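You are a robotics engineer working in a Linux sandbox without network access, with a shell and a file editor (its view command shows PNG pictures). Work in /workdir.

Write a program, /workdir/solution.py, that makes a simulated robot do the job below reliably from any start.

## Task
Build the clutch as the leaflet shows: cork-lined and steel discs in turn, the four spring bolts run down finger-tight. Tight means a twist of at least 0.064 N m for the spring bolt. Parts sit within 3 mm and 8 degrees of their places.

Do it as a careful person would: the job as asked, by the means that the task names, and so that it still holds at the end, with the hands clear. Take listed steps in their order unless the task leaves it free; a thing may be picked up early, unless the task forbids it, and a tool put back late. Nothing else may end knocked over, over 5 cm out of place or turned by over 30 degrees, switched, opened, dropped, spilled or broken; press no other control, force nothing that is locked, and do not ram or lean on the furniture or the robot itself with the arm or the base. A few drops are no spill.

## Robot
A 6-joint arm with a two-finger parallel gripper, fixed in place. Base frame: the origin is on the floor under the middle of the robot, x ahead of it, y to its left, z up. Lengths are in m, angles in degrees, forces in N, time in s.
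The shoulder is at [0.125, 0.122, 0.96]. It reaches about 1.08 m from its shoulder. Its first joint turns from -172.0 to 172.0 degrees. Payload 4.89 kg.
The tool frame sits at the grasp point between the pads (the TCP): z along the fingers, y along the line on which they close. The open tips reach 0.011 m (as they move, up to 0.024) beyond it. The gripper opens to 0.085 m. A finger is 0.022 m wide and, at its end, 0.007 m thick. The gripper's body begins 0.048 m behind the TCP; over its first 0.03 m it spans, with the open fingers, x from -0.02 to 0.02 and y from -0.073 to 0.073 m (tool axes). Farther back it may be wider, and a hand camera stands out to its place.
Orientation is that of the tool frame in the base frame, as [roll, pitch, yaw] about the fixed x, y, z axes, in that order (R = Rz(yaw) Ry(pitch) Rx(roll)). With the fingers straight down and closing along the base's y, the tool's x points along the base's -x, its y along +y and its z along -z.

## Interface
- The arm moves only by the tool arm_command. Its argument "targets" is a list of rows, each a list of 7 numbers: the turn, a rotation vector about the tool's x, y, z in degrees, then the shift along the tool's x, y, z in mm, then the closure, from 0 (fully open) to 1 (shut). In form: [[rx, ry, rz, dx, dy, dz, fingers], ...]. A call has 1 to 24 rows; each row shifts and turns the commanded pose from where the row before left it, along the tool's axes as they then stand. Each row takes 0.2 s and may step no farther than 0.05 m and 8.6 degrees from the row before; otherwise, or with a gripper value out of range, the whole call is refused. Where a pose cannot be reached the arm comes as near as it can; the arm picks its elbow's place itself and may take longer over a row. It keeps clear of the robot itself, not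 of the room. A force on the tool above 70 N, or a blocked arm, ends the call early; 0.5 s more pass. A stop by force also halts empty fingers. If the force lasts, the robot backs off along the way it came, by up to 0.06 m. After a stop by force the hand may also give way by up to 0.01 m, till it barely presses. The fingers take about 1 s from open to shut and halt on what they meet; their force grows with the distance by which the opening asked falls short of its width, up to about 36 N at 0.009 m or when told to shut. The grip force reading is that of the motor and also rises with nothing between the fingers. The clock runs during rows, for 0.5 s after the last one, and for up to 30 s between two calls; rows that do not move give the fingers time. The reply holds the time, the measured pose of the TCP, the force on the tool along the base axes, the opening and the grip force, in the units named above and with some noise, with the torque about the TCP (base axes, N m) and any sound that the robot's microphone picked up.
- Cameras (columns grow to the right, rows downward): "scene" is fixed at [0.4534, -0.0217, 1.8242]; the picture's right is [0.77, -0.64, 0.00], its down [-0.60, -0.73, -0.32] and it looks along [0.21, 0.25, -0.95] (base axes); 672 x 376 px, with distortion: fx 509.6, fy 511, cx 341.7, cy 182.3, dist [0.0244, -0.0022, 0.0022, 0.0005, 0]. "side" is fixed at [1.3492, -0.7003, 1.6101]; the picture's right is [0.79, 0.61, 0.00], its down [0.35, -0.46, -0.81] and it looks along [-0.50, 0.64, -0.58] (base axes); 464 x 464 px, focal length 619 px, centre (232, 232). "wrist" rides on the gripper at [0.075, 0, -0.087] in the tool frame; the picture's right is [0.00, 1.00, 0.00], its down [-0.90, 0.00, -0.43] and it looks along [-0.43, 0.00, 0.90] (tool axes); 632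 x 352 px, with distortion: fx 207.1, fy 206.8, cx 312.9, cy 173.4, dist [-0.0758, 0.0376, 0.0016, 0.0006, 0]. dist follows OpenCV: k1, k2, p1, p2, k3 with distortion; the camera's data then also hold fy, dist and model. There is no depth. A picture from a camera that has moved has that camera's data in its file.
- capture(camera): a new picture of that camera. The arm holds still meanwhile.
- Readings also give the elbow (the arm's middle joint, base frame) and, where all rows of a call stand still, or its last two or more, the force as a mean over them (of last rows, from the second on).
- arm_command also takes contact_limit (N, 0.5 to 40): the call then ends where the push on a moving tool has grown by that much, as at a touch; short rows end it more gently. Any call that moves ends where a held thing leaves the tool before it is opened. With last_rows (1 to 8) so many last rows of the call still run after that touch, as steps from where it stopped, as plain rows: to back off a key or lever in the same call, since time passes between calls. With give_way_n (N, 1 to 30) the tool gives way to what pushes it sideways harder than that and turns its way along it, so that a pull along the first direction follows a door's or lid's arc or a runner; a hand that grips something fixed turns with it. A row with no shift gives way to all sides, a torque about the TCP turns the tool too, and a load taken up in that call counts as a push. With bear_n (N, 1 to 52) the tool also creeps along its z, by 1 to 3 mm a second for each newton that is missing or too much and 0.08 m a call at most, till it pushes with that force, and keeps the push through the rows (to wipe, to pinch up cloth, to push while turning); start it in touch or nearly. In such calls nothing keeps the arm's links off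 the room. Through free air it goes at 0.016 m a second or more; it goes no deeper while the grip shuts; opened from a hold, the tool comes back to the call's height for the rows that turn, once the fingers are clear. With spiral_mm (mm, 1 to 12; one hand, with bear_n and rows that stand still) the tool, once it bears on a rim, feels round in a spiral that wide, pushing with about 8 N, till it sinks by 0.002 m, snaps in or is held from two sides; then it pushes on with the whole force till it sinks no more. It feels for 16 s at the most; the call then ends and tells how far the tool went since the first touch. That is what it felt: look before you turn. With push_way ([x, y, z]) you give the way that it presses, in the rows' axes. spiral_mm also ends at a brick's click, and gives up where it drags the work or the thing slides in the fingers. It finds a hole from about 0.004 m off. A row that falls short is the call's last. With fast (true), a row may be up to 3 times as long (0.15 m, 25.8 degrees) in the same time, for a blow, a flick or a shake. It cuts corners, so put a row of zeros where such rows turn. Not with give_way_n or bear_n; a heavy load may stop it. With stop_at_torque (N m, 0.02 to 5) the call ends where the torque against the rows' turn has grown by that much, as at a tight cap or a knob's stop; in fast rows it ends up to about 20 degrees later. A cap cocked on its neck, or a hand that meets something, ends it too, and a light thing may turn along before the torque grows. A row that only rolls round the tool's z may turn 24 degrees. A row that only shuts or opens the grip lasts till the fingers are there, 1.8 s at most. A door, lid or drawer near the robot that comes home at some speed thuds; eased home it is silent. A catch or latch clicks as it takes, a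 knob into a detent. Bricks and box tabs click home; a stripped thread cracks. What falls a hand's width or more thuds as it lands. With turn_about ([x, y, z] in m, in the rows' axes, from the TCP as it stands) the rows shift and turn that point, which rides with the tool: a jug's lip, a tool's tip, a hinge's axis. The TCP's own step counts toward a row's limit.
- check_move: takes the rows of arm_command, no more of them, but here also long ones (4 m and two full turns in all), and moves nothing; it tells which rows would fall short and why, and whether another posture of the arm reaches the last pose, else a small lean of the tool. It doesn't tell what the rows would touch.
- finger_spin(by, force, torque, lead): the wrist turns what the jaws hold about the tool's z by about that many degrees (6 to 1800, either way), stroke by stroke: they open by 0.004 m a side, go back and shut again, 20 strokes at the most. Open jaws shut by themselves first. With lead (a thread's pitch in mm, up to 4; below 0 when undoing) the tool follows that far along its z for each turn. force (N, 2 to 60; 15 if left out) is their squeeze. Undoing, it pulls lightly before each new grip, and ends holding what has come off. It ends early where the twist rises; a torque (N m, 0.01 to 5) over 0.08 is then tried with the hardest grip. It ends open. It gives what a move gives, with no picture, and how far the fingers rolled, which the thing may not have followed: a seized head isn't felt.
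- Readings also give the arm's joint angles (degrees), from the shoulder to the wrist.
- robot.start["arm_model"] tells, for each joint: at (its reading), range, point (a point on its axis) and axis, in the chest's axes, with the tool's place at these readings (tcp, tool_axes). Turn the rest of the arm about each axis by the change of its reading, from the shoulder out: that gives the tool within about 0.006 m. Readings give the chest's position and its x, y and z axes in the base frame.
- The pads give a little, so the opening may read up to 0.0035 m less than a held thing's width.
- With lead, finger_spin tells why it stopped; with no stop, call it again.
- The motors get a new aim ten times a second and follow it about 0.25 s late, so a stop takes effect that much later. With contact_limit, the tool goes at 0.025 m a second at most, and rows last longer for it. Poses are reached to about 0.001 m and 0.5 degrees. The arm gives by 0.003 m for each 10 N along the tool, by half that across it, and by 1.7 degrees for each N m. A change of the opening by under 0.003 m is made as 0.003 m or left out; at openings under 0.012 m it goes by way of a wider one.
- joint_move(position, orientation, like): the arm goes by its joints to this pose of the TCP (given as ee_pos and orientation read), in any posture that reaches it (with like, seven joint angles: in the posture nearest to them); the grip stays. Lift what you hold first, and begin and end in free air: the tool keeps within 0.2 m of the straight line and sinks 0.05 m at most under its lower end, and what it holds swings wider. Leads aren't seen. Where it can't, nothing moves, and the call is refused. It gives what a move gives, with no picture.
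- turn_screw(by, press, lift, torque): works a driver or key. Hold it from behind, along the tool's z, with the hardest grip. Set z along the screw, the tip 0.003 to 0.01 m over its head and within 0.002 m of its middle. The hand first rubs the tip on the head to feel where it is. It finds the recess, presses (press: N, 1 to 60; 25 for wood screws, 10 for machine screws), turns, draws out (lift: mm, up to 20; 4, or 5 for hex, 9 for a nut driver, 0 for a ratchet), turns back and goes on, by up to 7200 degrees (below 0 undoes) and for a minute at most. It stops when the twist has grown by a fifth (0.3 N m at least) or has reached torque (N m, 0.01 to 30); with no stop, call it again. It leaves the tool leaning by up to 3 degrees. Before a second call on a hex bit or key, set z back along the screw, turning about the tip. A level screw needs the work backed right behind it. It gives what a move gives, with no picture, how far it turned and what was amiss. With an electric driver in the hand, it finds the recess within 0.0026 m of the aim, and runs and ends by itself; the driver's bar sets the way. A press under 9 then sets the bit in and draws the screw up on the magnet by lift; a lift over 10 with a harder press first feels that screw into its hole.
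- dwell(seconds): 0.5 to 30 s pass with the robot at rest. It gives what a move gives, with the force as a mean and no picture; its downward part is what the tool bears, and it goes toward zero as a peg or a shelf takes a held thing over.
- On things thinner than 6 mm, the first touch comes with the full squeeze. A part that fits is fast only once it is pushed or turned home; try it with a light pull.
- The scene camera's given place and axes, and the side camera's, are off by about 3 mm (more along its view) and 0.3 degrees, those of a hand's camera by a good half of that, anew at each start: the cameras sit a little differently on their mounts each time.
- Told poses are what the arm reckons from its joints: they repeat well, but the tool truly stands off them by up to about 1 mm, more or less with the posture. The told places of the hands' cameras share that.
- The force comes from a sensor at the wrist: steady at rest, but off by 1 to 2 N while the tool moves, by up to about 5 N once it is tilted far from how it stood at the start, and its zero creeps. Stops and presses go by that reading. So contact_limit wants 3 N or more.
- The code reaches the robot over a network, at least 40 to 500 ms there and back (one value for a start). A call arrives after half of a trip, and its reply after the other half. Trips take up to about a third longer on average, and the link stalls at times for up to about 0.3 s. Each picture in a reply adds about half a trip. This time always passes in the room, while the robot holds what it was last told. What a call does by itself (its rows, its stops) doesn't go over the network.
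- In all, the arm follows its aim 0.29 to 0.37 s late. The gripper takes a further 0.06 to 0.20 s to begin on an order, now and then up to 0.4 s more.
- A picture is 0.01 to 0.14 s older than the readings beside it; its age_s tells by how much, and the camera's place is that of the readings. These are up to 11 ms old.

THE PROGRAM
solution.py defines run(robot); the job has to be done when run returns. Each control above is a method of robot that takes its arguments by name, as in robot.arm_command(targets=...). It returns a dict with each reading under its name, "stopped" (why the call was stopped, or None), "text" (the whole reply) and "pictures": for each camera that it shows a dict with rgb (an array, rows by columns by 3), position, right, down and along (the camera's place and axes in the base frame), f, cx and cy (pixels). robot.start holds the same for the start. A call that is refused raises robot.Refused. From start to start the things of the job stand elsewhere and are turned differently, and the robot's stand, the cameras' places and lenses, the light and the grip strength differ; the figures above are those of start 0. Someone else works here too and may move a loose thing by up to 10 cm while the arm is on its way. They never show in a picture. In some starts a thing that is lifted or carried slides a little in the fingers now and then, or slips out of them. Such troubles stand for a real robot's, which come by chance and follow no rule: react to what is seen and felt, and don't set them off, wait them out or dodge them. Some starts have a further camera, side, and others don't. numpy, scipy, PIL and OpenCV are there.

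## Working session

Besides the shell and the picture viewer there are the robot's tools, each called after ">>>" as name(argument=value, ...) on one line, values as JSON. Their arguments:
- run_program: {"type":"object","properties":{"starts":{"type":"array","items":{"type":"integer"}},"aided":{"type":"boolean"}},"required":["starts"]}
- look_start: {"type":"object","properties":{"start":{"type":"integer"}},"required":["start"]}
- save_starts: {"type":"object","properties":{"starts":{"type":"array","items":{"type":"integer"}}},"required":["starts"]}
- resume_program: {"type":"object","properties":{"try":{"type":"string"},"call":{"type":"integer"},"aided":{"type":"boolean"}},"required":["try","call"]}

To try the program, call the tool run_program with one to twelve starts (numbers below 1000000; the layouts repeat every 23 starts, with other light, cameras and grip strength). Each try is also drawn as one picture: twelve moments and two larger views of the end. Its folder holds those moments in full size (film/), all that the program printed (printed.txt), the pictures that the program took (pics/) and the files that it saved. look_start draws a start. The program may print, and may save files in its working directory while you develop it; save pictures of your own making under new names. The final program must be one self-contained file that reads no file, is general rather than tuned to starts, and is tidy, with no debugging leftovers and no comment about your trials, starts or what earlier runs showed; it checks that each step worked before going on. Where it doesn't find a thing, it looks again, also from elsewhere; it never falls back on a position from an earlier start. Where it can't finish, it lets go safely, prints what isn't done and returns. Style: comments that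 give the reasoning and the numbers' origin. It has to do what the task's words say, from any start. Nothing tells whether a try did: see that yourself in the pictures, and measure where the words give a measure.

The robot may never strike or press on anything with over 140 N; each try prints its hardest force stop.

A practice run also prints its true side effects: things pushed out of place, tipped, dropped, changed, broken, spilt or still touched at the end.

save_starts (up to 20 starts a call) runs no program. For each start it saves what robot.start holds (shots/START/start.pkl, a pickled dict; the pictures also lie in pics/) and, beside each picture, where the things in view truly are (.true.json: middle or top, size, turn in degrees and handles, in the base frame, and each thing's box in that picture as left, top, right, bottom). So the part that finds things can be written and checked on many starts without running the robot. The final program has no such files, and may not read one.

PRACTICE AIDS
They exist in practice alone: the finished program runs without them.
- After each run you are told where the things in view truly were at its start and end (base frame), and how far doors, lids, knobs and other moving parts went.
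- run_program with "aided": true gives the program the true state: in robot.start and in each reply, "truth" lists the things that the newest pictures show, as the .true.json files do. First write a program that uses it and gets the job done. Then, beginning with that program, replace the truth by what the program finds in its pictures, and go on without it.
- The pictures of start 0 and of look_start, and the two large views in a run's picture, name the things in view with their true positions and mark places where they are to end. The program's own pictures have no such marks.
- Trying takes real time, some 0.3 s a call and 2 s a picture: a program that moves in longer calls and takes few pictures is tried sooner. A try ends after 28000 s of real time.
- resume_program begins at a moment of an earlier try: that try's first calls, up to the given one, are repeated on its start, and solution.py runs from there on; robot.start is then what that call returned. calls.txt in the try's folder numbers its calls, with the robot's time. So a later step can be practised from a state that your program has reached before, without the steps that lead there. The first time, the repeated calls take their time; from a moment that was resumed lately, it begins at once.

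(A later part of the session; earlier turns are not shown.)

```bash
cd /workdir/dev; cat s6_move.py s8_handle.py
```

```text
# ---------------------------------------------------------------- moving among the things

NO_LOAD = np.zeros((0, 4))


class Mover:
    """Plans the arm's ways round what is known to stand on the bench."""

    def __init__(self, robot):
        self.robot, self.arm = robot, Arm(robot)
        self.kinematics = self.arm.kinematics
        self.bench, self.mount = BENCH_GUESS, np.eye(4)
        self.load = NO_LOAD
        self.shunned = []  # joint angles at which a move has failed
        self.pedestal = Solid.cylinder(self.kinematics.shoulder * (1, 1, 0), 0.2, self.kinematics.shoulder[2] + 0.1)

    def solids(self):
        return []

    def room(self, poses, opening, solids, load=NO_LOAD):
        """The least distance of hand, load and arm from the solids and the bench; small spheres may go 6 mm lower.

        Poses out of reach have no room, nor have those at which the opened hand would come near the arm itself.
        """
        spheres = []
        hand = np.vstack([hand_spheres(opening), load])
        for pose in poses:
            joints = self.kinematics.solve(pose, margin=2.0)
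            if joints is None or any(np.abs(joints - other).max() < 6 for other in self.shunned):
                return -1.0
            links, wide = self.kinematics.link_spheres(joints), place_spheres(pose, OPEN_HAND)
            apart = np.linalg.norm(wide[:, None, :3] - links[:6, :3], axis=-1) - wide[:, 3:] - links[:6, 3]
            outside = self.pedestal.distance(np.vstack([wide, links[6:]])[:, :3]) - np.r_[wide[:, 3], [0] * 6]
            if min(apart.min(), outside.min()) < 0.025:
                return -1.0
            spheres += [place_spheres(pose, hand), links]
        spheres = np.vstack(spheres)
        heights = spheres[:, 2] - spheres[:, 3] + 6 * MM * (spheres[:, 3] < 5 * MM) - self.bench
        return min(clearance(spheres, solids), heights.min())

    def swing(self, start, end):
        """Poses along the way on which all joints turn evenly, which keeps them inside their ranges."""
        first, last = (self.kinematics.solve(pose, margin=0.0) for pose in (start, end))
        if first is None or last is None:
            return None
        fine = [self.kinematics.pose(joints) for joints in np.linspace(first, last, 121)[1:-1]] + [end]
        steps = np.array([as_six(inverse(a) @ b) for a, b in zip([start] + fine, fine)])
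        effort = np.cumsum(np.maximum(np.linalg.norm(steps[:, :3], axis=1) / 0.04,
                                      np.degrees(np.linalg.norm(steps[:, 3:], axis=1)) / 7.0))
        marks = np.searchsorted(effort, np.linspace(0, effort[-1], int(np.ceil(effort[-1])) + 1)[1:-1])
        return [fine[mark] for mark in marks] + [end]

    def raised(self, pose, height):
        """The pose lifted to that height, and drawn toward the robot where it is out of reach otherwise."""
        inward = -unit((pose[:3, 3] - self.kinematics.shoulder) * (1, 1, 0))
        for pull in (0, 0.02, 0.05, 0.1) if height > pose[2, 3] else ():
            lifted = moved(pose, (height - pose[2, 3]) * UP + pull * inward)
            if self.kinematics.solve(lifted) is not None:
                return lifted
        return pose

    def plan(self, start, goal, margin):
        """The lowest way that leaves the margin, or as much as its two ends do; None if every way collides."""
        def through(poses, step, turn_step):
            poses = [start] + [pose for pose in poses if pose is not start and pose is not goal] + [goal]
            return [pose for a, b in zip(poses, poses[1:]) for pose in straight(a, b, step, turn_step)]

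        def room_along(poses):
            return self.room(through(poses, 0.012, 6.0), opening, solids, self.load)

        solids, opening = self.solids(), self.arm.width
        ends = min(self.room([pose], opening, solids, self.load) for pose in (start, goal))
        enough, ways, lowest = min(margin, ends - 1 * MM), [(-1.0, None)], min(start[2, 3], goal[2, 3])
        for height in np.arange(lowest, max(lowest + 0.1, self.bench + 0.6), 0.03):
            first, last = (self.raised(pose, height) for pose in (start, goal))
            middle = self.swing(first, last)
            ways += [] if middle is None else [(room_along([first] + middle), [first] + middle)]
            if ways[-1][0] > enough:
                break
        room, way = max(ways, key=lambda entry: entry[0])
        if room < min(2 * MM, max(ends, -5 * MM) - 1 * MM):
            return None
        if len(self.load):  # what slips should not fall far
            low = self.sagged(way, lowest, solids, margin + 4 * MM)
            way = low if room_along(low) > min(room, enough) - 1 * MM else way
        return through(way, 0.049, 8.5)

    def sagged(self, way, lowest, solids, margin):
        """The way let down till it just clears the solids, and any small part that someone may have moved."""
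        solids, drops = solids + [Solid(frame((0, 0, self.bench)), 2, 2, 0.025)], []
        fine = way[:1] + [pose for a, b in zip(way, way[1:]) for pose in (a @ nudge(as_six(inverse(a) @ b) / 2), b)]
        for pose in fine:
            drop, most = 0.0, pose[2, 3] - lowest
            while drop < most and (spare := self.room([moved(pose, -drop * UP)], self.arm.width, solids, self.load) - margin) > 4 * MM:
                drop += spare
            drops.append(min(drop, most))
        drops = ndimage.minimum_filter1d(drops, 3, mode="nearest")[::2]
        drops = (drops + 0.04 * np.abs(np.subtract.outer(*[np.arange(len(way))] * 2))).min(axis=1)  # no steeper than 45 degrees
        return [moved(pose, -drop * UP) for pose, drop in zip(way, drops)]

    def travel(self, goal, margin=25 * MM):
        for _ in range(2):
            way = self.plan(self.arm.aim, goal, margin)
            if way is None:
                break
            stopped = self.arm.glide(way + [goal])
            self.check_grip()
            if not stopped and np.linalg.norm((self.arm.pose - goal)[:3, 3]) < 5 * MM:
                return
            self.arm.anchor()
        joints = self.kinematics.solve(goal, margin=0.0)
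        if DEBUG: DEBUG('BALKED', way is None, joints, self.arm.joints)
        self.shunned += [] if joints is None or np.abs(joints - self.arm.joints).max() < 7 else [joints]
        raise Balked("the arm finds no way to a pose that it needs")

    def check_grip(self):
        if self.arm.holding and self.arm.width < 1 * MM:
            raise Lost

    def easiest(self, poses, opening, margin=10 * MM, solids=None, load=NO_LOAD):
        """Of the poses that leave the margin, the one that the joints reach with least turning; None if none does."""
        solids = self.solids() if solids is None else solids
        reachable = [(pose, joints) for pose in poses if (joints := self.kinematics.solve(pose)) is not None]
        reachable.sort(key=lambda entry: np.linalg.norm((entry[1] - self.arm.joints) * (1, 1, 1, 1, 1, 0.5)))
        return next((pose for pose, _ in reachable if self.room([pose], opening, solids, load) > margin), None)

    def capture(self, camera="wrist", with_hand=False):
        picture = self.robot.capture(camera=camera)["pictures"][camera]
        if camera != "wrist":
            return View(picture)
        view = View(picture, self.mount)
        if not with_hand:
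            view.blank_hand(self.arm.width)
        return view

    def look(self, target, distance, yaw, slant=15.0, leeway=30.0):
        """A picture of the target from about that side, or None where the hand has no room for it."""
        for farther, aside in itertools.product((0, 0.04, 0.08), np.linspace(0, leeway, 4)):
            poses = [camera_pose(target, distance + farther, yaw + side, slant) for side in (-aside, aside)]
            pose = self.easiest(poses, self.arm.width, 20 * MM, load=self.load)
            if pose is not None and self.plan(self.arm.aim, pose, 25 * MM) is not None:
                with contextlib.suppress(Balked):
                    self.travel(pose)
                    return self.capture()
        return None


def camera_pose(target, distance, yaw, slant):
    """The tool pose at which the camera sees the target from the side `yaw`, `slant` degrees off the plumb line.

    The fingers fill the picture's lower half, so the target is put 12 degrees above its middle.
    """
    back = np.cos(np.radians(slant)) * UP + np.sin(np.radians(slant)) * heading(yaw)
    return frame_zx(target + distance * back, -back, heading(yaw - 90)) @ turn(EX, -12) @ inverse(CAMERA_IN_TOOL)


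# ---------------------------------------------------------------- taking and placing small parts

def pads_at(point, width):
    """The tool pose at which the middle of the pads' front edge is at this frame's origin, fingers along its -z."""
    return point @ downward((0, 0, 0), 0) @ shift(z=-tip_reach(width))


class Handler(Surveyor):
    """Picks small parts up, sets them down and puts them into or onto something."""

    def __init__(self, robot):
        super().__init__(robot)
        self.held = None  # the part in the fingers, with its pose in the tool frame
        self.taken = None  # where that part lay

    def close_views(self, point, solids):
        """One picture from above and two aslant, from sides well apart on which nothing is in the way."""
        views, ways = [self.look(point, 0.16, self.toward_robot(point), 5, leeway=180)], []
        for slant, turned in itertools.product((35, 50, 60), sorted(range(-180, 180, 20), key=lambda angle: abs(abs(angle) - 50))):
            yaw = self.toward_robot(point) + turned
            way = np.cos(np.radians(slant)) * UP + np.sin(np.radians(slant)) * heading(yaw)
            sight = np.r_[point, 0] + np.outer(np.arange(0.012, 0.16, 0.004), np.r_[way, 0])
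            if len(ways) < 2 and all(way @ other < 0.8 for other in ways) and clearance(sight, solids) > 3 * MM:
                views.append(self.look(point, 0.16, yaw, slant, leeway=0))
                ways += [] if views[-1] is None else [way]
        return [view for view in views if view is not None]

    def inspect(self, thing):
        """Measures the thing's pose from close by; tells whether it is still there."""
        views = self.close_views(thing.middle, self.solids(but=thing))
        behind = [solid for solid in self.basket() + self.surroundings() if solid.bounds[1][2] > thing.middle[2] + 5 * MM]
        views = [view.without([solid for solid in behind if self.hides(solid, view, thing.middle)]) for view in views]
        if not views:
            return False
        seen = self.recognise(thing.part, views, thing.middle, 14 * MM, count=150, rounds=12)
        each = [thing.part.evidence(seen.pose[None], [view], [thing.part.images(view, self.kit)])[0] for view in views]
        if DEBUG: DEBUG('inspect', thing.part.name, np.round(each, 2), (apply(inverse(self.kit), seen.middle) * 1000).round(1), round(seen.pose[2, 2], 2))
        thing.pose = seen.pose
        return seen.match > 0.27 and min(each) > 0.1

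    @staticmethod
    def hides(solid, view, point):
        return solid.distance(np.linspace(point + 15 * MM * unit(view.position - point), view.position, 60)).min() < 8 * MM

    def find(self, part):
        """A loose part of this kind, measured from close by. Things get moved and dropped, so the list may be stale."""
        def in_the_clear(thing):  # one that has just been handled comes first
            return 1.0 if thing.match >= 1 else clearance(np.r_[thing.middle + 5 * MM * UP, 0][None], self.solids(but=thing))

        for count, aside in ((1, 0), (4, 60), (4, -60), (4, None)):
            for thing in sorted((thing for thing in self.loose[::-1] if thing.part is part), key=in_the_clear, reverse=True)[:count]:
                if self.inspect(thing) or self.inspect(thing):
                    return thing
            if aside is not None:
                self.take_stock(self.overview(aside))
        raise GiveUp(f"no {part.name} is to be found")

    def roomiest(self, grasps, thing, usable=lambda grasp: True, but=None):
        """The first of these (tool pose, width) that leaves the fingers 5 mm of room, else the best; with its opening."""
        floor = apply(thing.pose, thing.part.surface)[:, 2].min()
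        solids = [solid for solid in self.solids(but=but or thing) if solid.bounds[1][2] > floor + 2 * MM]
        best = (0.5 * MM, None)
        for tool, width in grasps:
            if lowest_tip(tool, width) < floor + 0.8 * MM or self.kinematics.solve(tool) is None:
                continue
            for gap in (4 * MM, 2 * MM):
                way = [tool, tool @ shift(z=-0.015), tool @ shift(z=-0.035), moved(tool, 0.025 * UP)]
                room = min(self.room(way, width + 2 * gap, solids), gap + 1 * MM)
                if room > best[0] + 0.2 * MM and usable(tool):
                    best = room, (tool, width, width + 2 * gap)
            if best[0] > 4.7 * MM:
                break
        return best[1]

    def head_grasps(self, thing):
        """Grasps on the part's last step with the pads upright, those nearest to its axis first."""
        part, poses = thing.part, [thing.pose]
        if part.reversible and not thing.upright:
            poses.append(thing.pose @ shift(z=part.length) @ turn(EY, 180))
        yaws = np.arange(0, 360, (part.period or 15) if thing.upright else 180)
        leans = range(0, 31, 10) if thing.upright else range(10, 51, 5)
        offsets = [(aside, 0, higher) for aside in (0, 6 * MM, -6 * MM) for higher in (0, 1 * MM, 2 * MM)]
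        for lean, offset in itertools.product(leans, offsets if thing.upright else offsets[:3]):
            height = part.grip + 7.5 * MM * np.tan(np.radians(lean))
            tools = [moved(pads_at(pose @ turn(UP, yaw) @ shift(offset[0], 0, height) @ turn(EY, way * lean), part.width), offset[2] * UP)
                     for pose in poses for yaw in yaws for way in ((1, -1) if lean else (1,))]
            tools = [(tool, joints) for tool in tools if (joints := self.kinematics.solve(tool)) is not None]
            for tool, _ in sorted(tools, key=lambda entry: abs(entry[1][5] - self.arm.joints[5])):
                yield tool, part.width

    @staticmethod
    def hold_of(thing, tool):
        """The part's pose in the tool frame once the pads have closed on it."""
        hold = inverse(tool) @ thing.pose
        if thing.part.reversible and hold[2, 2] > 0:
            hold = hold @ shift(z=thing.part.length) @ turn(EY, 180)
        if abs(hold[1, 2]) < 0.3:  # they centre it and turn its axis parallel to themselves
            hold = frame_zx(hold[:3, 3] * (1, 0, 1), hold[:3, 2] * (1, 0, 1), hold[:3, 0])
        return hold

    def take(self, thing, tool, width, opening, slack=4.5 * MM):
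        """Closes the fingers on the thing and lifts it; tells whether they hold it, at most `slack` under its width."""
        arm, start = self.arm, tool @ shift(z=-0.035)
        arm.open_to(opening)
        self.travel(start)
        arm.settle(start, lambda pose: np.abs((inverse(tool) @ pose @ shift(z=0.035))[:2, 3]).max(), 0.5 * MM)
        view = self.capture(with_hand=True)
        there = thing.part.evidence(thing.pose[None], [view], [thing.part.images(view, self.kit)])[0]
        stopped = there < 0.12 or arm.line(tool, step=6 * MM, contact_limit=4)  # someone may have moved it meanwhile
        if not stopped:
            arm.open_to(0)
        if DEBUG: DEBUG('take', thing.part.name, 'there', round(there, 2), stopped, 'width', round(width * 1000, 1), arm.width, 'err', (as_six(inverse(tool) @ arm.pose) * 1000).round(1))
        if stopped or not -slack < arm.width - width < 2 * MM:
            arm.open_to(opening)
            arm.line(start, step=8 * MM)
            return False
        hold = self.hold_of(thing, arm.pose)
        self.loose.remove(thing)
        self.taken, self.held, arm.holding = thing, Thing(thing.part, hold), True
        points = apply(hold, thing.part.surface[::3])
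        self.load = np.column_stack([points, np.full(len(points), 1 * MM)])
        arm.line(moved(arm.aim, 0.025 * UP), step=8 * MM)
        self.check_grip()
        return True

    def let_go(self, gap=4 * MM, back=0.035):
        arm = self.arm
        arm.open_to(arm.width + 2 * gap + 1 * MM)
        self.forget_load()
        arm.line(arm.aim @ shift(z=-back), step=8 * MM)

    def forget_load(self):
        self.held, self.load, self.arm.holding = None, NO_LOAD, False

    def recover(self):
        """After a slip: draws the fingers clear of wherever the part has come to rest."""
        self.forget_load()
        self.arm.line(self.raised(self.arm.aim, max(self.arm.aim[2, 3] + 0.03, self.bench + 0.19)), step=15 * MM, contact_limit=15)

    def placing(self, poses, hold, width, lift):
        """The tool pose that brings a part held so to one of these poses, with room for the opened fingers."""
        tools = [pose @ inverse(hold) for pose in poses]
        tools = [tool for tool in tools if self.kinematics.solve(moved(tool, lift * UP)) is not None]
        for margin in (5 * MM, 1 * MM):
            tool = self.easiest(tools, width + 9 * MM, margin)
            if tool is not None:
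                return tool
        return None

    def insert(self, seats, depth):
        """Lowers the held part to one of these poses, going `depth` into or over something; tells whether it got there.

        A part that has slid a little in the fingers touches down early, and the spiral finds a hole that it misses.
        """
        arm, hold = self.arm, self.held.pose
        goal = self.placing(seats, hold, self.held.part.width, depth + 12 * MM)
        if goal is None:
            return False
        above, enough = moved(goal, (depth + 9 * MM) * UP), max(depth / 2, 1.5 * MM)
        self.travel(moved(above, 5 * MM * UP), 12 * MM)
        arm.line(above)
        arm.settle(above, lambda pose: sideways(pose @ hold, goal @ hold), 0.3 * MM)
        self.check_grip()
        touched = arm.line(moved(goal, -5 * MM * UP), step=3 * MM, contact_limit=4)
        self.check_grip()
        if DEBUG: DEBUG('insert', self.held.part.name, bool(touched), ((((arm.pose - goal) @ hold)[:3, 3]) * 1000).round(1), arm.force)
        if touched and (arm.pose - goal)[2, 3] > enough:
            arm.send([arm.aim] * 2, bear_n=10, push_way=(-arm.aim[2, :3]).tolist(), spiral_mm=3)
            arm.anchor()
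            self.check_grip()
            if DEBUG: DEBUG(' spiral', ((((arm.pose - goal) @ hold)[:3, 3]) * 1000).round(1), arm.force)
        if touched and (arm.pose - goal)[2, 3] < enough:
            return True
        arm.line(moved(arm.aim, (above - arm.aim)[2, 3] * UP + 8 * MM * UP), step=8 * MM)
        self.check_grip()
        return False

    def free_spots(self, near, but=None):
        """Places on the bare bench with 5 cm of room all round; first those near by and within easy reach (0.75 m)."""
        points = Patch(self.kit, 0.5, 0.25, 0.03).points.reshape(-1, 3)
        room = [solid.distance(points + 4 * MM * UP) for solid in self.solids(but)] + [-self.top.distance(points)]
        points = points[np.min(room, axis=0) > 0.05]
        stretch = np.maximum(np.linalg.norm(points - self.kinematics.shoulder, axis=1) - 0.75, 0)
        return points[np.argsort(np.linalg.norm(points - near, axis=1) + 2 * stretch)]

    def put_down(self):
        """Sets whatever is held on the bare bench, as it hangs in the fingers."""
        arm, part, hold = self.arm, self.held.part, self.held.pose
        lowest = (place_spheres(arm.pose, self.load)[:, 2] - self.load[:, 3]).min()
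        drop = min(lowest, lowest_tip(arm.pose, arm.width)) - self.bench
        middle = part.middle(arm.pose @ hold)
        for spot, higher in itertools.product(self.free_spots(middle)[:30], (0.012, 0.03)):
            above = moved(arm.pose, (spot - middle) * (1, 1, 0) + (higher - drop) * UP)
            if self.room([above], arm.width + 9 * MM, self.solids(), self.load) > 3 * MM and self.plan(arm.aim, above, 12 * MM):
                self.travel(above, 12 * MM)
                break
        arm.line(moved(arm.aim, -0.035 * UP), step=3 * MM, contact_limit=4)
        self.loose.append(Thing(part, arm.pose @ hold))
        self.let_go()

    def withdraw(self):
        """Sets down what is still held, and lifts the hand clear of the work."""
        try:
            if self.held is not None:
                self.put_down()
        except (GiveUp, Lost, self.robot.Refused):
            print("A part could not be set down properly.")
        self.recover()

    def haul(self, thing):
        """Moves a part out of a tight or distant place, taken from any side on which the fingers have room."""
        part, points = thing.part, apply(thing.pose, thing.part.surface)
        low, high, _ = part.steps[np.argmax(part.steps[:, 2])]
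        widest, floor, grasps = apply(thing.pose, (0, 0, (low + high) / 2)), points[:, 2].min(), []
        for lean, yaw, aside, higher in itertools.product((0, 15, 30, 45, 55), range(0, 360, 15), (0, 6, -6), (1.5, 4)):
            across = (points - widest) @ heading(yaw + 90)
            tips = widest * (1, 1, 0) + heading(yaw + 90) * (across.max() + across.min()) / 2 + aside * MM * heading(yaw)
            tips[2] = floor + higher * MM + PAD_HALF_WIDTH * np.sin(np.radians(lean)) + (part.grip / 2 if thing.upright else 0)
            askew = abs(wrap(yaw - azimuth(thing.pose[:3, 2]), 180)) * (not thing.upright)
            tool = pads_at(level(tips, yaw) @ turn(EY, -lean), np.ptp(across))
            grasps.append((askew + lean / 2 + 2 * abs(aside) + 4 * higher, tool, np.ptp(across)))
        grasp = self.roomiest([entry[1:] for entry in sorted(grasps, key=lambda entry: entry[0]) if entry[2] < 0.07], thing)
        if grasp is None:
            raise Balked(f"the fingers have no room at the {part.name}")
        if DEBUG: DEBUG('haul', np.round(self.kit[:3, :3].T @ grasp[0][:3, 2], 2))
        if self.take(thing, *grasp, slack=grasp[1] - 4 * MM):  # closing, the pads may turn it
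            self.put_down()

    def takes_by_head(self, place, but):
        """Whether a part laid there could be taken by its head, even if it rolls a little on being let go."""
        pivot = level(place.middle)
        trials = (Thing(place.part, pivot @ turn(UP, off) @ inverse(pivot) @ place.pose) for off in (0, -25, 25))
        return all(self.roomiest(itertools.islice(self.head_grasps(trial), 12), trial, but=but) for trial in trials)

    def bring_out(self, thing):
        """Takes a lying part across its widest step and lays it, head up, where the head can be taken."""
        part, solids = thing.part, self.solids(but=thing)
        low, high, radius = part.steps[np.argmax(part.steps[:, 2])]
        widest = level(apply(thing.pose, (0, 0, (low + high) / 2)), azimuth(np.cross(thing.pose[:3, 1], UP)))
        grasps = [(pads_at(widest @ turn(EY, lean) @ turn(UP, yaw) @ shift(z=-2.8 * MM), 2 * radius), 2 * radius)
                  for lean in (20, 15, 25, 10, 0) for yaw in (0, 180)]
        rest = part.rests()[1]
        if thing.pose[2, 2] < -0.9:  # upside down, it can only be tipped over in one go
            rest = part.resting(rest @ turn(EY, 70))

        def laying(tool):
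            goal = moved(place.pose, 0.5 * MM * UP) @ inverse(thing.pose) @ tool
            return (lowest_tip(goal, 2 * radius) > self.bench + 0.8 * MM
                    and self.room([goal, moved(goal, 0.025 * UP)], 2 * radius + 9 * MM, solids) > 3 * MM)

        grasps = [grasp for grasp in grasps if self.roomiest([grasp], thing)]
        for spot, turned in itertools.product(self.free_spots(thing.middle, but=thing)[:40], (0, 45, -45, 90, -90)):
            place = Thing(part, level(spot, self.toward_robot(spot) + turned) @ rest)
            grasp = self.roomiest([grasp for grasp in grasps if laying(grasp[0])], thing)
            if grasp is not None and (place.pose[2, 2] < -0.1 or self.takes_by_head(place, thing)):
                break
        else:
            return self.haul(thing)
        if self.take(thing, *grasp):
            goal = moved(place.pose, 0.5 * MM * UP) @ inverse(self.held.pose)
            self.travel(moved(goal, 0.02 * UP), 12 * MM)
            self.arm.line(goal, step=4 * MM, contact_limit=4)
            self.let_go()
            self.loose.append(place)
```

```bash
cd /workdir/dev; cat s9_zfit.py s9_zrun.py x_all.py x_base.py
```

```text
# ---------------------------------------------------------------- fitting the small parts
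# Heights of the parts' lower ends once they are fitted, from the sizes of what they rest on.

PIECE_SEAT = SHAFT_TOP - PUSH_PIECE.stem
BEARING_SEAT = PIECE_SEAT + PUSH_PIECE.steps[1, 1]
PLATE_SEAT = seat_height(len(PACK) - 1) + CORK.thickness / 2
SPRING_SEAT = PLATE_SEAT + PLATE.steps[0, 1]
BOLT_START, BOLT_SEAT, BOLT_PITCH = POST_TOP - 2.5 * MM, POST_TOP - 8 * MM, 1 * MM  # its thread takes 2.5 mm in
TWIST = 0.11  # N m: finger-tight, and well over the 0.064 asked for in spite of the sensor's noise


class Fitter(DiscLayer):
    """Fits the push piece, the bearing, the plate, the springs and the bolts."""

    @staticmethod
    def turned_every_way(pose, part):
        return [pose @ turn(UP, yaw) for yaw in range(0, 360, part.period or 15)]

    def stands(self, part, near):
        """Frames in which the part can stand: with its stem in a hole of the block, or on the bare bench."""
        if not part.stem:
            return [level(spot) for spot in self.free_spots(near)[:4]]
        holes = apply(self.block, BLOCK_HOLES[[2, 1, 3] if part is BOLT else [4, 0]])
        return [level(hole - part.stem * UP) for hole in holes]

    def confirm_stand(self, part, stand):
        """The stand as measured from above, or None if its hole is not there or not of the stem's size."""
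        if not part.stem:
            return stand
        hole = apply(stand, (0, 0, part.stem))
        view = self.look(hole, 0.15, self.toward_robot(hole), 3, leeway=180)
        if view is None:
            return None
        fits = [find_bore(view, hole, 5 * MM, radius=radius, rim=8 * MM) for radius in (2.75 * MM, 3.75 * MM)]
        (point, match), (_, other) = fits if part is BOLT else fits[::-1]
        if DEBUG: DEBUG('hole', np.round([match, other], 2))
        return level(point - part.stem * UP) if match > max(other, 0.8) else None

    def park(self, stand):
        """Stands the held part there and returns it; what will not stand there is laid on the bench."""
        part = self.held.part
        if stand is None or not self.insert(self.turned_every_way(stand, part), part.stem):
            self.put_down()
            return None
        self.let_go()
        self.loose.append(Thing(part, stand))
        return self.loose[-1]

    def stand_up(self, thing):
        """Stands a lying part up; returns it if it stands. One that cannot be taken by its head is laid out first."""
        part, tried = thing.part, False
        for stand in self.stands(part, thing.middle):
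            seats = self.turned_every_way(stand, part)

            def usable(tool):
                return self.placing(seats, self.hold_of(thing, tool), part.width, part.stem + 12 * MM) is not None

            grasp = self.roomiest(self.head_grasps(thing), thing, usable)
            if grasp is not None:
                stand, tried = self.confirm_stand(part, stand), True
                if stand is not None:
                    return self.park(stand) if self.take(thing, *grasp) else None
        if tried:
            self.block = find_block(self.overview(), self.kit)[0]
        else:
            self.bring_out(thing)
        return None

    def sees_on(self, part, seat):
        """Whether two slanting pictures show the part on this seat."""
        middle, front = part.middle(seat), azimuth(-self.kit[:3, 1])
        self.arm.open_to(FULL_OPENING)
        views = [view for side in (-45, 45) if (view := self.look(middle, 0.16, front + side, 30, leeway=45))]
        if not views:
            return False
        images = [part.images(view, self.kit) for view in views]
        pose, match = part.fit(views, images, level(seat[:3, 3], azimuth(seat[:3, 0])), np.eye(4), 2 * MM, 2.0, count=48, rounds=5)
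        if DEBUG: DEBUG('sees', part.name, round(float(match), 2), round(sideways(pose, seat) * 1000, 1)); self.note(part)
        return match > 0.3 and sideways(pose, seat) < 2.5 * MM

    def bring_to(self, part, seat, depth):
        """Brings a part of this kind to its seat; tells whether the fingers now hold it there."""
        seats = self.turned_every_way(seat, part)
        thing = self.find(part)
        thing = thing if thing.upright else self.stand_up(thing)
        if thing is None:
            return False

        def usable(tool):
            return self.placing(seats, self.hold_of(thing, tool), part.width, depth + 12 * MM) is not None

        grasp = self.roomiest(self.head_grasps(thing), thing, usable)
        if grasp is None:
            self.haul(thing)
        elif self.take(thing, *grasp):
            if self.insert(seats, depth):
                return True
            stands = (self.confirm_stand(part, stand) for stand in self.stands(part, thing.middle))
            self.park(next((stand for stand in stands if stand is not None), None))
        return False

    def fit(self, part, place, height, depth, finish=None):
        """Fits one part: sets it on at this height, going in by `depth`, and then has `finish` drive it home."""
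        seat = self.kit @ shift(*place[:2], height)
        for _ in range(12):
            try:
                done = self.bring_to(part, seat, depth)
                if done:
                    self.let_go() if part is not BOLT else self.forget_load()
            except Lost:
                if DEBUG: DEBUG('LOST', self.arm.reply['time'], (apply(inverse(self.kit), self.arm.pose[:3, 3]) * 1000).round())
                over_seat = sideways(self.arm.pose @ self.held.pose, seat) < 5 * MM
                self.recover()
                self.loose.append(Thing(part, self.taken.pose))  # most often it drops back to where it was
                done = over_seat and self.sees_on(part, seat)
                self.loose = self.loose[:-1] if done else self.loose
            except Balked:
                done = False
                self.withdraw()
            home = (finish(seat) if finish else seat) if done else None
            if home is not None:
                self.fitted.append(Thing(part, home))
                self.wanted[part] -= 1
                if DEBUG: self.sees_on(part, home)
                return
        raise GiveUp(f"the {part.name} will not go into its place")

    def press_bearing(self, seat):
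        """The bearing is a push fit: two fingertips astride the pin press it home, the arm's give setting the force."""
        arm, opening = self.arm, 14 * MM
        tools = [pads_at(self.kit @ level((0, 0, BEARING_SEAT + BEARING.length), yaw), opening) for yaw in range(0, 360, 90)]
        home = self.easiest(tools, opening, 0.0, self.solids(but=self.basket)[:1])
        arm.open_to(opening)
        above = moved(home, 18 * MM * UP)
        self.travel(above, 5 * MM)
        arm.settle(above, lambda pose: sideways(pose, home), 0.4 * MM)
        rest = arm.force[2]
        arm.line(moved(home, -3 * MM * UP), step=3 * MM, contact_limit=4)
        for _ in range(14):  # 2.5 mm more is some 7 N more
            short, force = (arm.pose - home)[2, 3], arm.force[2] - rest
            if force > (30 if short < 1.5 * MM else 55) or arm.send([moved(arm.aim, -2.5 * MM * UP)] * 2):
                break
        if DEBUG: DEBUG('pressed', round(short * 1000, 1), round(force))
        arm.line(moved(above, 0.015 * UP), step=8 * MM)
        if short > 2.5 * MM:
            raise GiveUp("the release bearing will not go home")
        return self.kit @ shift(z=BEARING_SEAT) if short > -3 * MM else None

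    def head_height(self, over):
        """Feels with the shut fingertips how far the bolt under this tool pose stands above its seat."""
        arm = self.arm
        tight = pads_at(level((*over[:2, 3], self.bench + BOLT_SEAT + BOLT.length), azimuth(over[:3, 0])), 0)
        arm.line(moved(tight, 16 * MM * UP), step=8 * MM)
        arm.open_to(0)
        arm.line(moved(tight, -5 * MM * UP), step=1.5 * MM, contact_limit=4)
        proud = (arm.pose - tight)[2, 3]
        arm.line(moved(tight, 16 * MM * UP), step=8 * MM)
        return proud

    def run_down(self, seat):
        """Spins the bolt down till the twist rises, and feels whether its head is down as well."""
        arm, proud = self.arm, BOLT_START - BOLT_SEAT
        tight = seat @ shift(z=-proud)
        tools = [pads_at(pose @ shift(z=BOLT.grip + 0.5 * MM), BOLT.width) for pose in self.turned_every_way(tight, BOLT)]
        tool = self.easiest(tools, BOLT.width, 0.0)
        for _ in range(3):
            stops = 0
            for _ in range(6):
                if arm.width > BOLT.width + 3 * MM or arm.width < 5 * MM:
                    arm.open_to(BOLT.width + 8 * MM)
                    self.approach_head(moved(tool, proud * UP))
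                reply = arm.read(self.robot.finger_spin(by=1800, torque=TWIST, lead=BOLT_PITCH / MM))
                arm.anchor()
                arm.closure = 1 - arm.width / FULL_OPENING
                proud = max(proud - BOLT_PITCH * reply["fingers rolled"] / 360, 0)
                stops += "twist" in (reply["stopped"] or "")
                if DEBUG: DEBUG(' spin', reply["fingers rolled"], round((arm.pose - tool)[2, 3] * 1000, 1), arm.width, reply["stopped"])
                if stops == 2:  # a second try at the same twist shows that the first stop was no passing jerk
                    break
            arm.line(moved(arm.aim, 0.016 * UP), step=8 * MM)
            proud = self.head_height(tool)
            if DEBUG: DEBUG(' head', round(proud * 1000, 1))
            if proud < -3.5 * MM:
                return None
            if stops == 2 and proud < 2 * MM:
                return tight
        raise GiveUp("a spring bolt will not run down")

    def approach_head(self, tool):
        arm = self.arm
        above = moved(tool, (arm.aim - tool)[2, 3] * UP)
        arm.glide(self.swing(arm.aim, above))
        arm.line(tool, step=3 * MM, contact_limit=5)


# ---------------------------------------------------------------- the job

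def steps(fitter):
    """The leaflet's steps, each with its name. The bolts are run down crosswise."""
    plan = [(f"disc {index + 1} of the pack ({kind.name})", fitter.lay_disc, (index,)) for index, kind in enumerate(PACK)]
    plan += [("the push piece", fitter.fit, (PUSH_PIECE, (0, 0), PIECE_SEAT, PUSH_PIECE.stem)),
             ("the release bearing", fitter.fit, (BEARING, (0, 0), BEARING_SEAT + 7.5 * MM, 4 * MM, fitter.press_bearing)),
             ("the pressure plate", fitter.fit, (PLATE, (0, 0), PLATE_SEAT, POST_TOP - PLATE_SEAT))]
    plan += [(f"spring {n + 1}", fitter.fit, (SPRING, post, SPRING_SEAT, POST_TOP - SPRING_SEAT)) for n, post in enumerate(POSTS)]
    plan += [(f"spring bolt {n + 1}", fitter.fit, (BOLT, post, BOLT_START, 3 * MM, fitter.run_down))
             for n, post in enumerate(POSTS[[0, 2, 1, 3]])]
    return plan


def run(robot):
    fitter = Fitter(robot)
    remaining = steps(fitter)
    try:
        fitter.survey()
        while remaining:
            _, step, arguments = remaining[0]
            step(*arguments)
            remaining.pop(0)
        print("The clutch is built and its four bolts are tight.")
    except (GiveUp, robot.Refused) as trouble:
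        print(f"Stopped, because {trouble}. Not done: {', '.join(name for name, _, _ in remaining)}.")
    fitter.withdraw()

class X(Fitter):
    def note(m,tag):
        L=m.robot
        if not L.truth: return
        K=inverse(m.kit)
        def show(t): return (apply(K,t['centre'])*1000).round(1),t['tilt'],round(t['yaw']-azimuth(m.kit[:3,0]))
        if tag=='hold':
            if L.at!=L.now: m.capture()
            P=m.arm.pose@m.held.pose; mid=m.held.part.middle(P); t=[t for t in L.truth if m.held.part.name in t['name']]
            if t:
                t=min(t,key=lambda t:np.linalg.norm(t['centre']-mid)); DEBUG('   T',(m.arm.pose[:3,:3].T@(t['centre']-mid)*1000).round(1),t['tilt'],'model tilt',round(tilt_of(P)))
        else:
            t=[t for t in L.truth if (tag.name if tag else m.kind.name) in t['name'] and np.hypot(*apply(K,t['centre'])[:2])<.06]
            if t: DEBUG('   T',*([*show(max(t,key=lambda t:t['centre'][2]))] if not tag else [show(x)[:2] for x in t]))
ONLY=None
def run(robot):
    global DEBUG
    import traceback,time
    out=open('out.txt','w',buffering=1); DEBUG=lambda *a: print(*a,file=out)
    np.set_printoptions(suppress=True,precision=2)
    try:
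        L,m,a,first=begin(robot,X)
        for n,(name,step,args) in enumerate(steps(m)):
            if n<first or (ONLY and n not in ONLY): continue
            save_state(L,m,n); L.tag=f's{n}'; DEBUG('==',n,name,L.n,round(L.now),round(time.process_time()))
            if n<9: m.kind=PACK[n]
            step(*args)
        m.look(apply(m.kit,(0,0,.08)),.17,azimuth(-m.kit[:3,1]),40); DEBUG('DONE',round(L.now),round(time.process_time()))
    except Exception as e: DEBUG('END',repr(e),'' if isinstance(e,GiveUp) else traceback.format_exc()[-900:])


import pickle, inspect, os
class Log:
    def __init__(s, robot):
        s.r = robot; s.start = robot.start; s.Refused = robot.Refused; s.n = 0; s.tag = ''; s.truth = robot.start.get('truth', []); s.last = robot.start; s.now = robot.start['time']; s.at = -1
    def capture(s, camera):
        r = s.r.capture(camera=camera); s.n += 1; s.at = s.now; s.truth = [dict(t, tilt=min(t['tilt'], 180 - t['tilt']), flipped=t['tilt'] > 90) for t in r.get('truth', [])]
        names = [f.function for f in inspect.stack()[1:7] if f.function not in ('capture', '<listcomp>', '<genexpr>')]
        p = dict(r['pictures'][camera]); p['truth'] = s.truth; p['who'] = names; p['tag'] = s.tag; p['width'] = s.last['grip_width']
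        p['ee'] = (s.last['ee_pos'], s.last['orientation']); p['camera'] = camera
        if getattr(s, 'job', None) is not None: p['mount'] = s.job.mount; p['kit'] = s.job.kit; p['extra'] = s.__dict__.get('extra'); p['fix'] = {k: getattr(s.job, k, None) for k in ('rack', 'block', 'leaflet')}
        pickle.dump(p, open(f'c{s.n:03d}_{s.tag}.pkl', 'wb'))
        return r
    def __getattr__(s, k):
        f = getattr(s.r, k)
        def g(**a):
            r = f(**a); s.last = r; s.now = r['time']
            open('calls.log', 'a').write(f"{r['time']:.1f} {s.tag} {k} {({x: y for x, y in a.items() if x != 'targets'})} rows {len(a.get('targets', []))} | " + r['text'].replace('\n', '; ') + '\n')
            return r
        return g
def restore(robot, d, cls):
    import glob
    L=Log(robot); m=L.job=cls(L); p=pickle.load(open(sorted(glob.glob(f'/workdir/runs/{d}/c*.pkl'))[-1],'rb'))
    m.kit=p['kit']; m.mount=p['mount']; m.bench=m.kit[2,3]; m.__dict__.update(p['fix'])
    m.top=Solid(m.kit@shift(-.116,.15,-1),.584,.345,2)
    if robot.start['grip_force']>20: m.arm.closure=1.0
    np.set_printoptions(suppress=True,precision=2)
    return L,m,m.arm
def truths(L,m,*names):
    return [(t['name'][:5],(apply(inverse(m.kit),t['centre'])*1000).round(1).tolist(),t['tilt'],round(t['yaw']-azimuth(m.kit[:3,0]))) for t in L.truth if any(n in t['name'] for n in names)]
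def save_state(L,m,n):
    parts={k:v for k,v in globals().items() if isinstance(v,(Part,DiscKind))}; nm={v:k for k,v in parts.items()}
    S={k:v for k,v in m.__dict__.items() if k in('kit','mount','bench','rack','block','leaflet','racked')}
    S['top']=(m.top.pose,*m.top.half,m.top.height); S['wanted']={nm[p]:c for p,c in m.wanted.items()}
    for k in ('loose','fitted'): S[k]=[(nm[t.part],t.pose,t.match) for t in getattr(m,k)]
    if hasattr(m,'first'): S['first']=m.first
    S['n']=n; S['time']=L.now; S['closure']=m.arm.closure; S['aim']=m.arm.aim; S['ee']=L.last['ee_pos']
    pickle.dump(S,open(f'state{n}.pkl','wb')); open('states.txt','a').write(f'{n} {L.now}\n')
def begin(robot,cls):
    import glob
    L=Log(robot); m=L.job=cls(L); np.set_printoptions(suppress=True,precision=2)
    if robot.start['time']<1:
        L.tag='find'; m.survey(); return L,m,m.arm,0
    for f in sorted(glob.glob('/workdir/runs/*/state[0-9]*.pkl'))[::-1]:
        S=pickle.load(open(f,'rb'))
        if abs(S['time']-robot.start['time'])<.3 and np.abs(np.subtract(S['ee'],robot.start.get('ee_pos',S['ee']))).max()<.001: break
    else: raise SystemExit('no state')
    d=os.path.dirname(f); first=S.pop('first',d)
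    m.first_views=[]; m.first=first
    for g in sorted(glob.glob(first+'/c*_find.pkl')):
        p=pickle.load(open(g,'rb'))
        if 'overview' in p['who']: V=View(p,p['mount']); V.blank_hand(p['width']); m.first_views.append(V)
    G=globals(); m.top=Solid(*S.pop('top')); m.wanted={G[k]:c for k,c in S.pop('wanted').items()}
    for k in ('loose','fitted'): setattr(m,k,[Thing(G[p],q,r) for p,q,r in S.pop(k)])
    m.arm.closure=S.pop('closure'); m.arm.aim=S.pop('aim'); m.__dict__.update(S)
    return L,m,m.arm,S['n']
```

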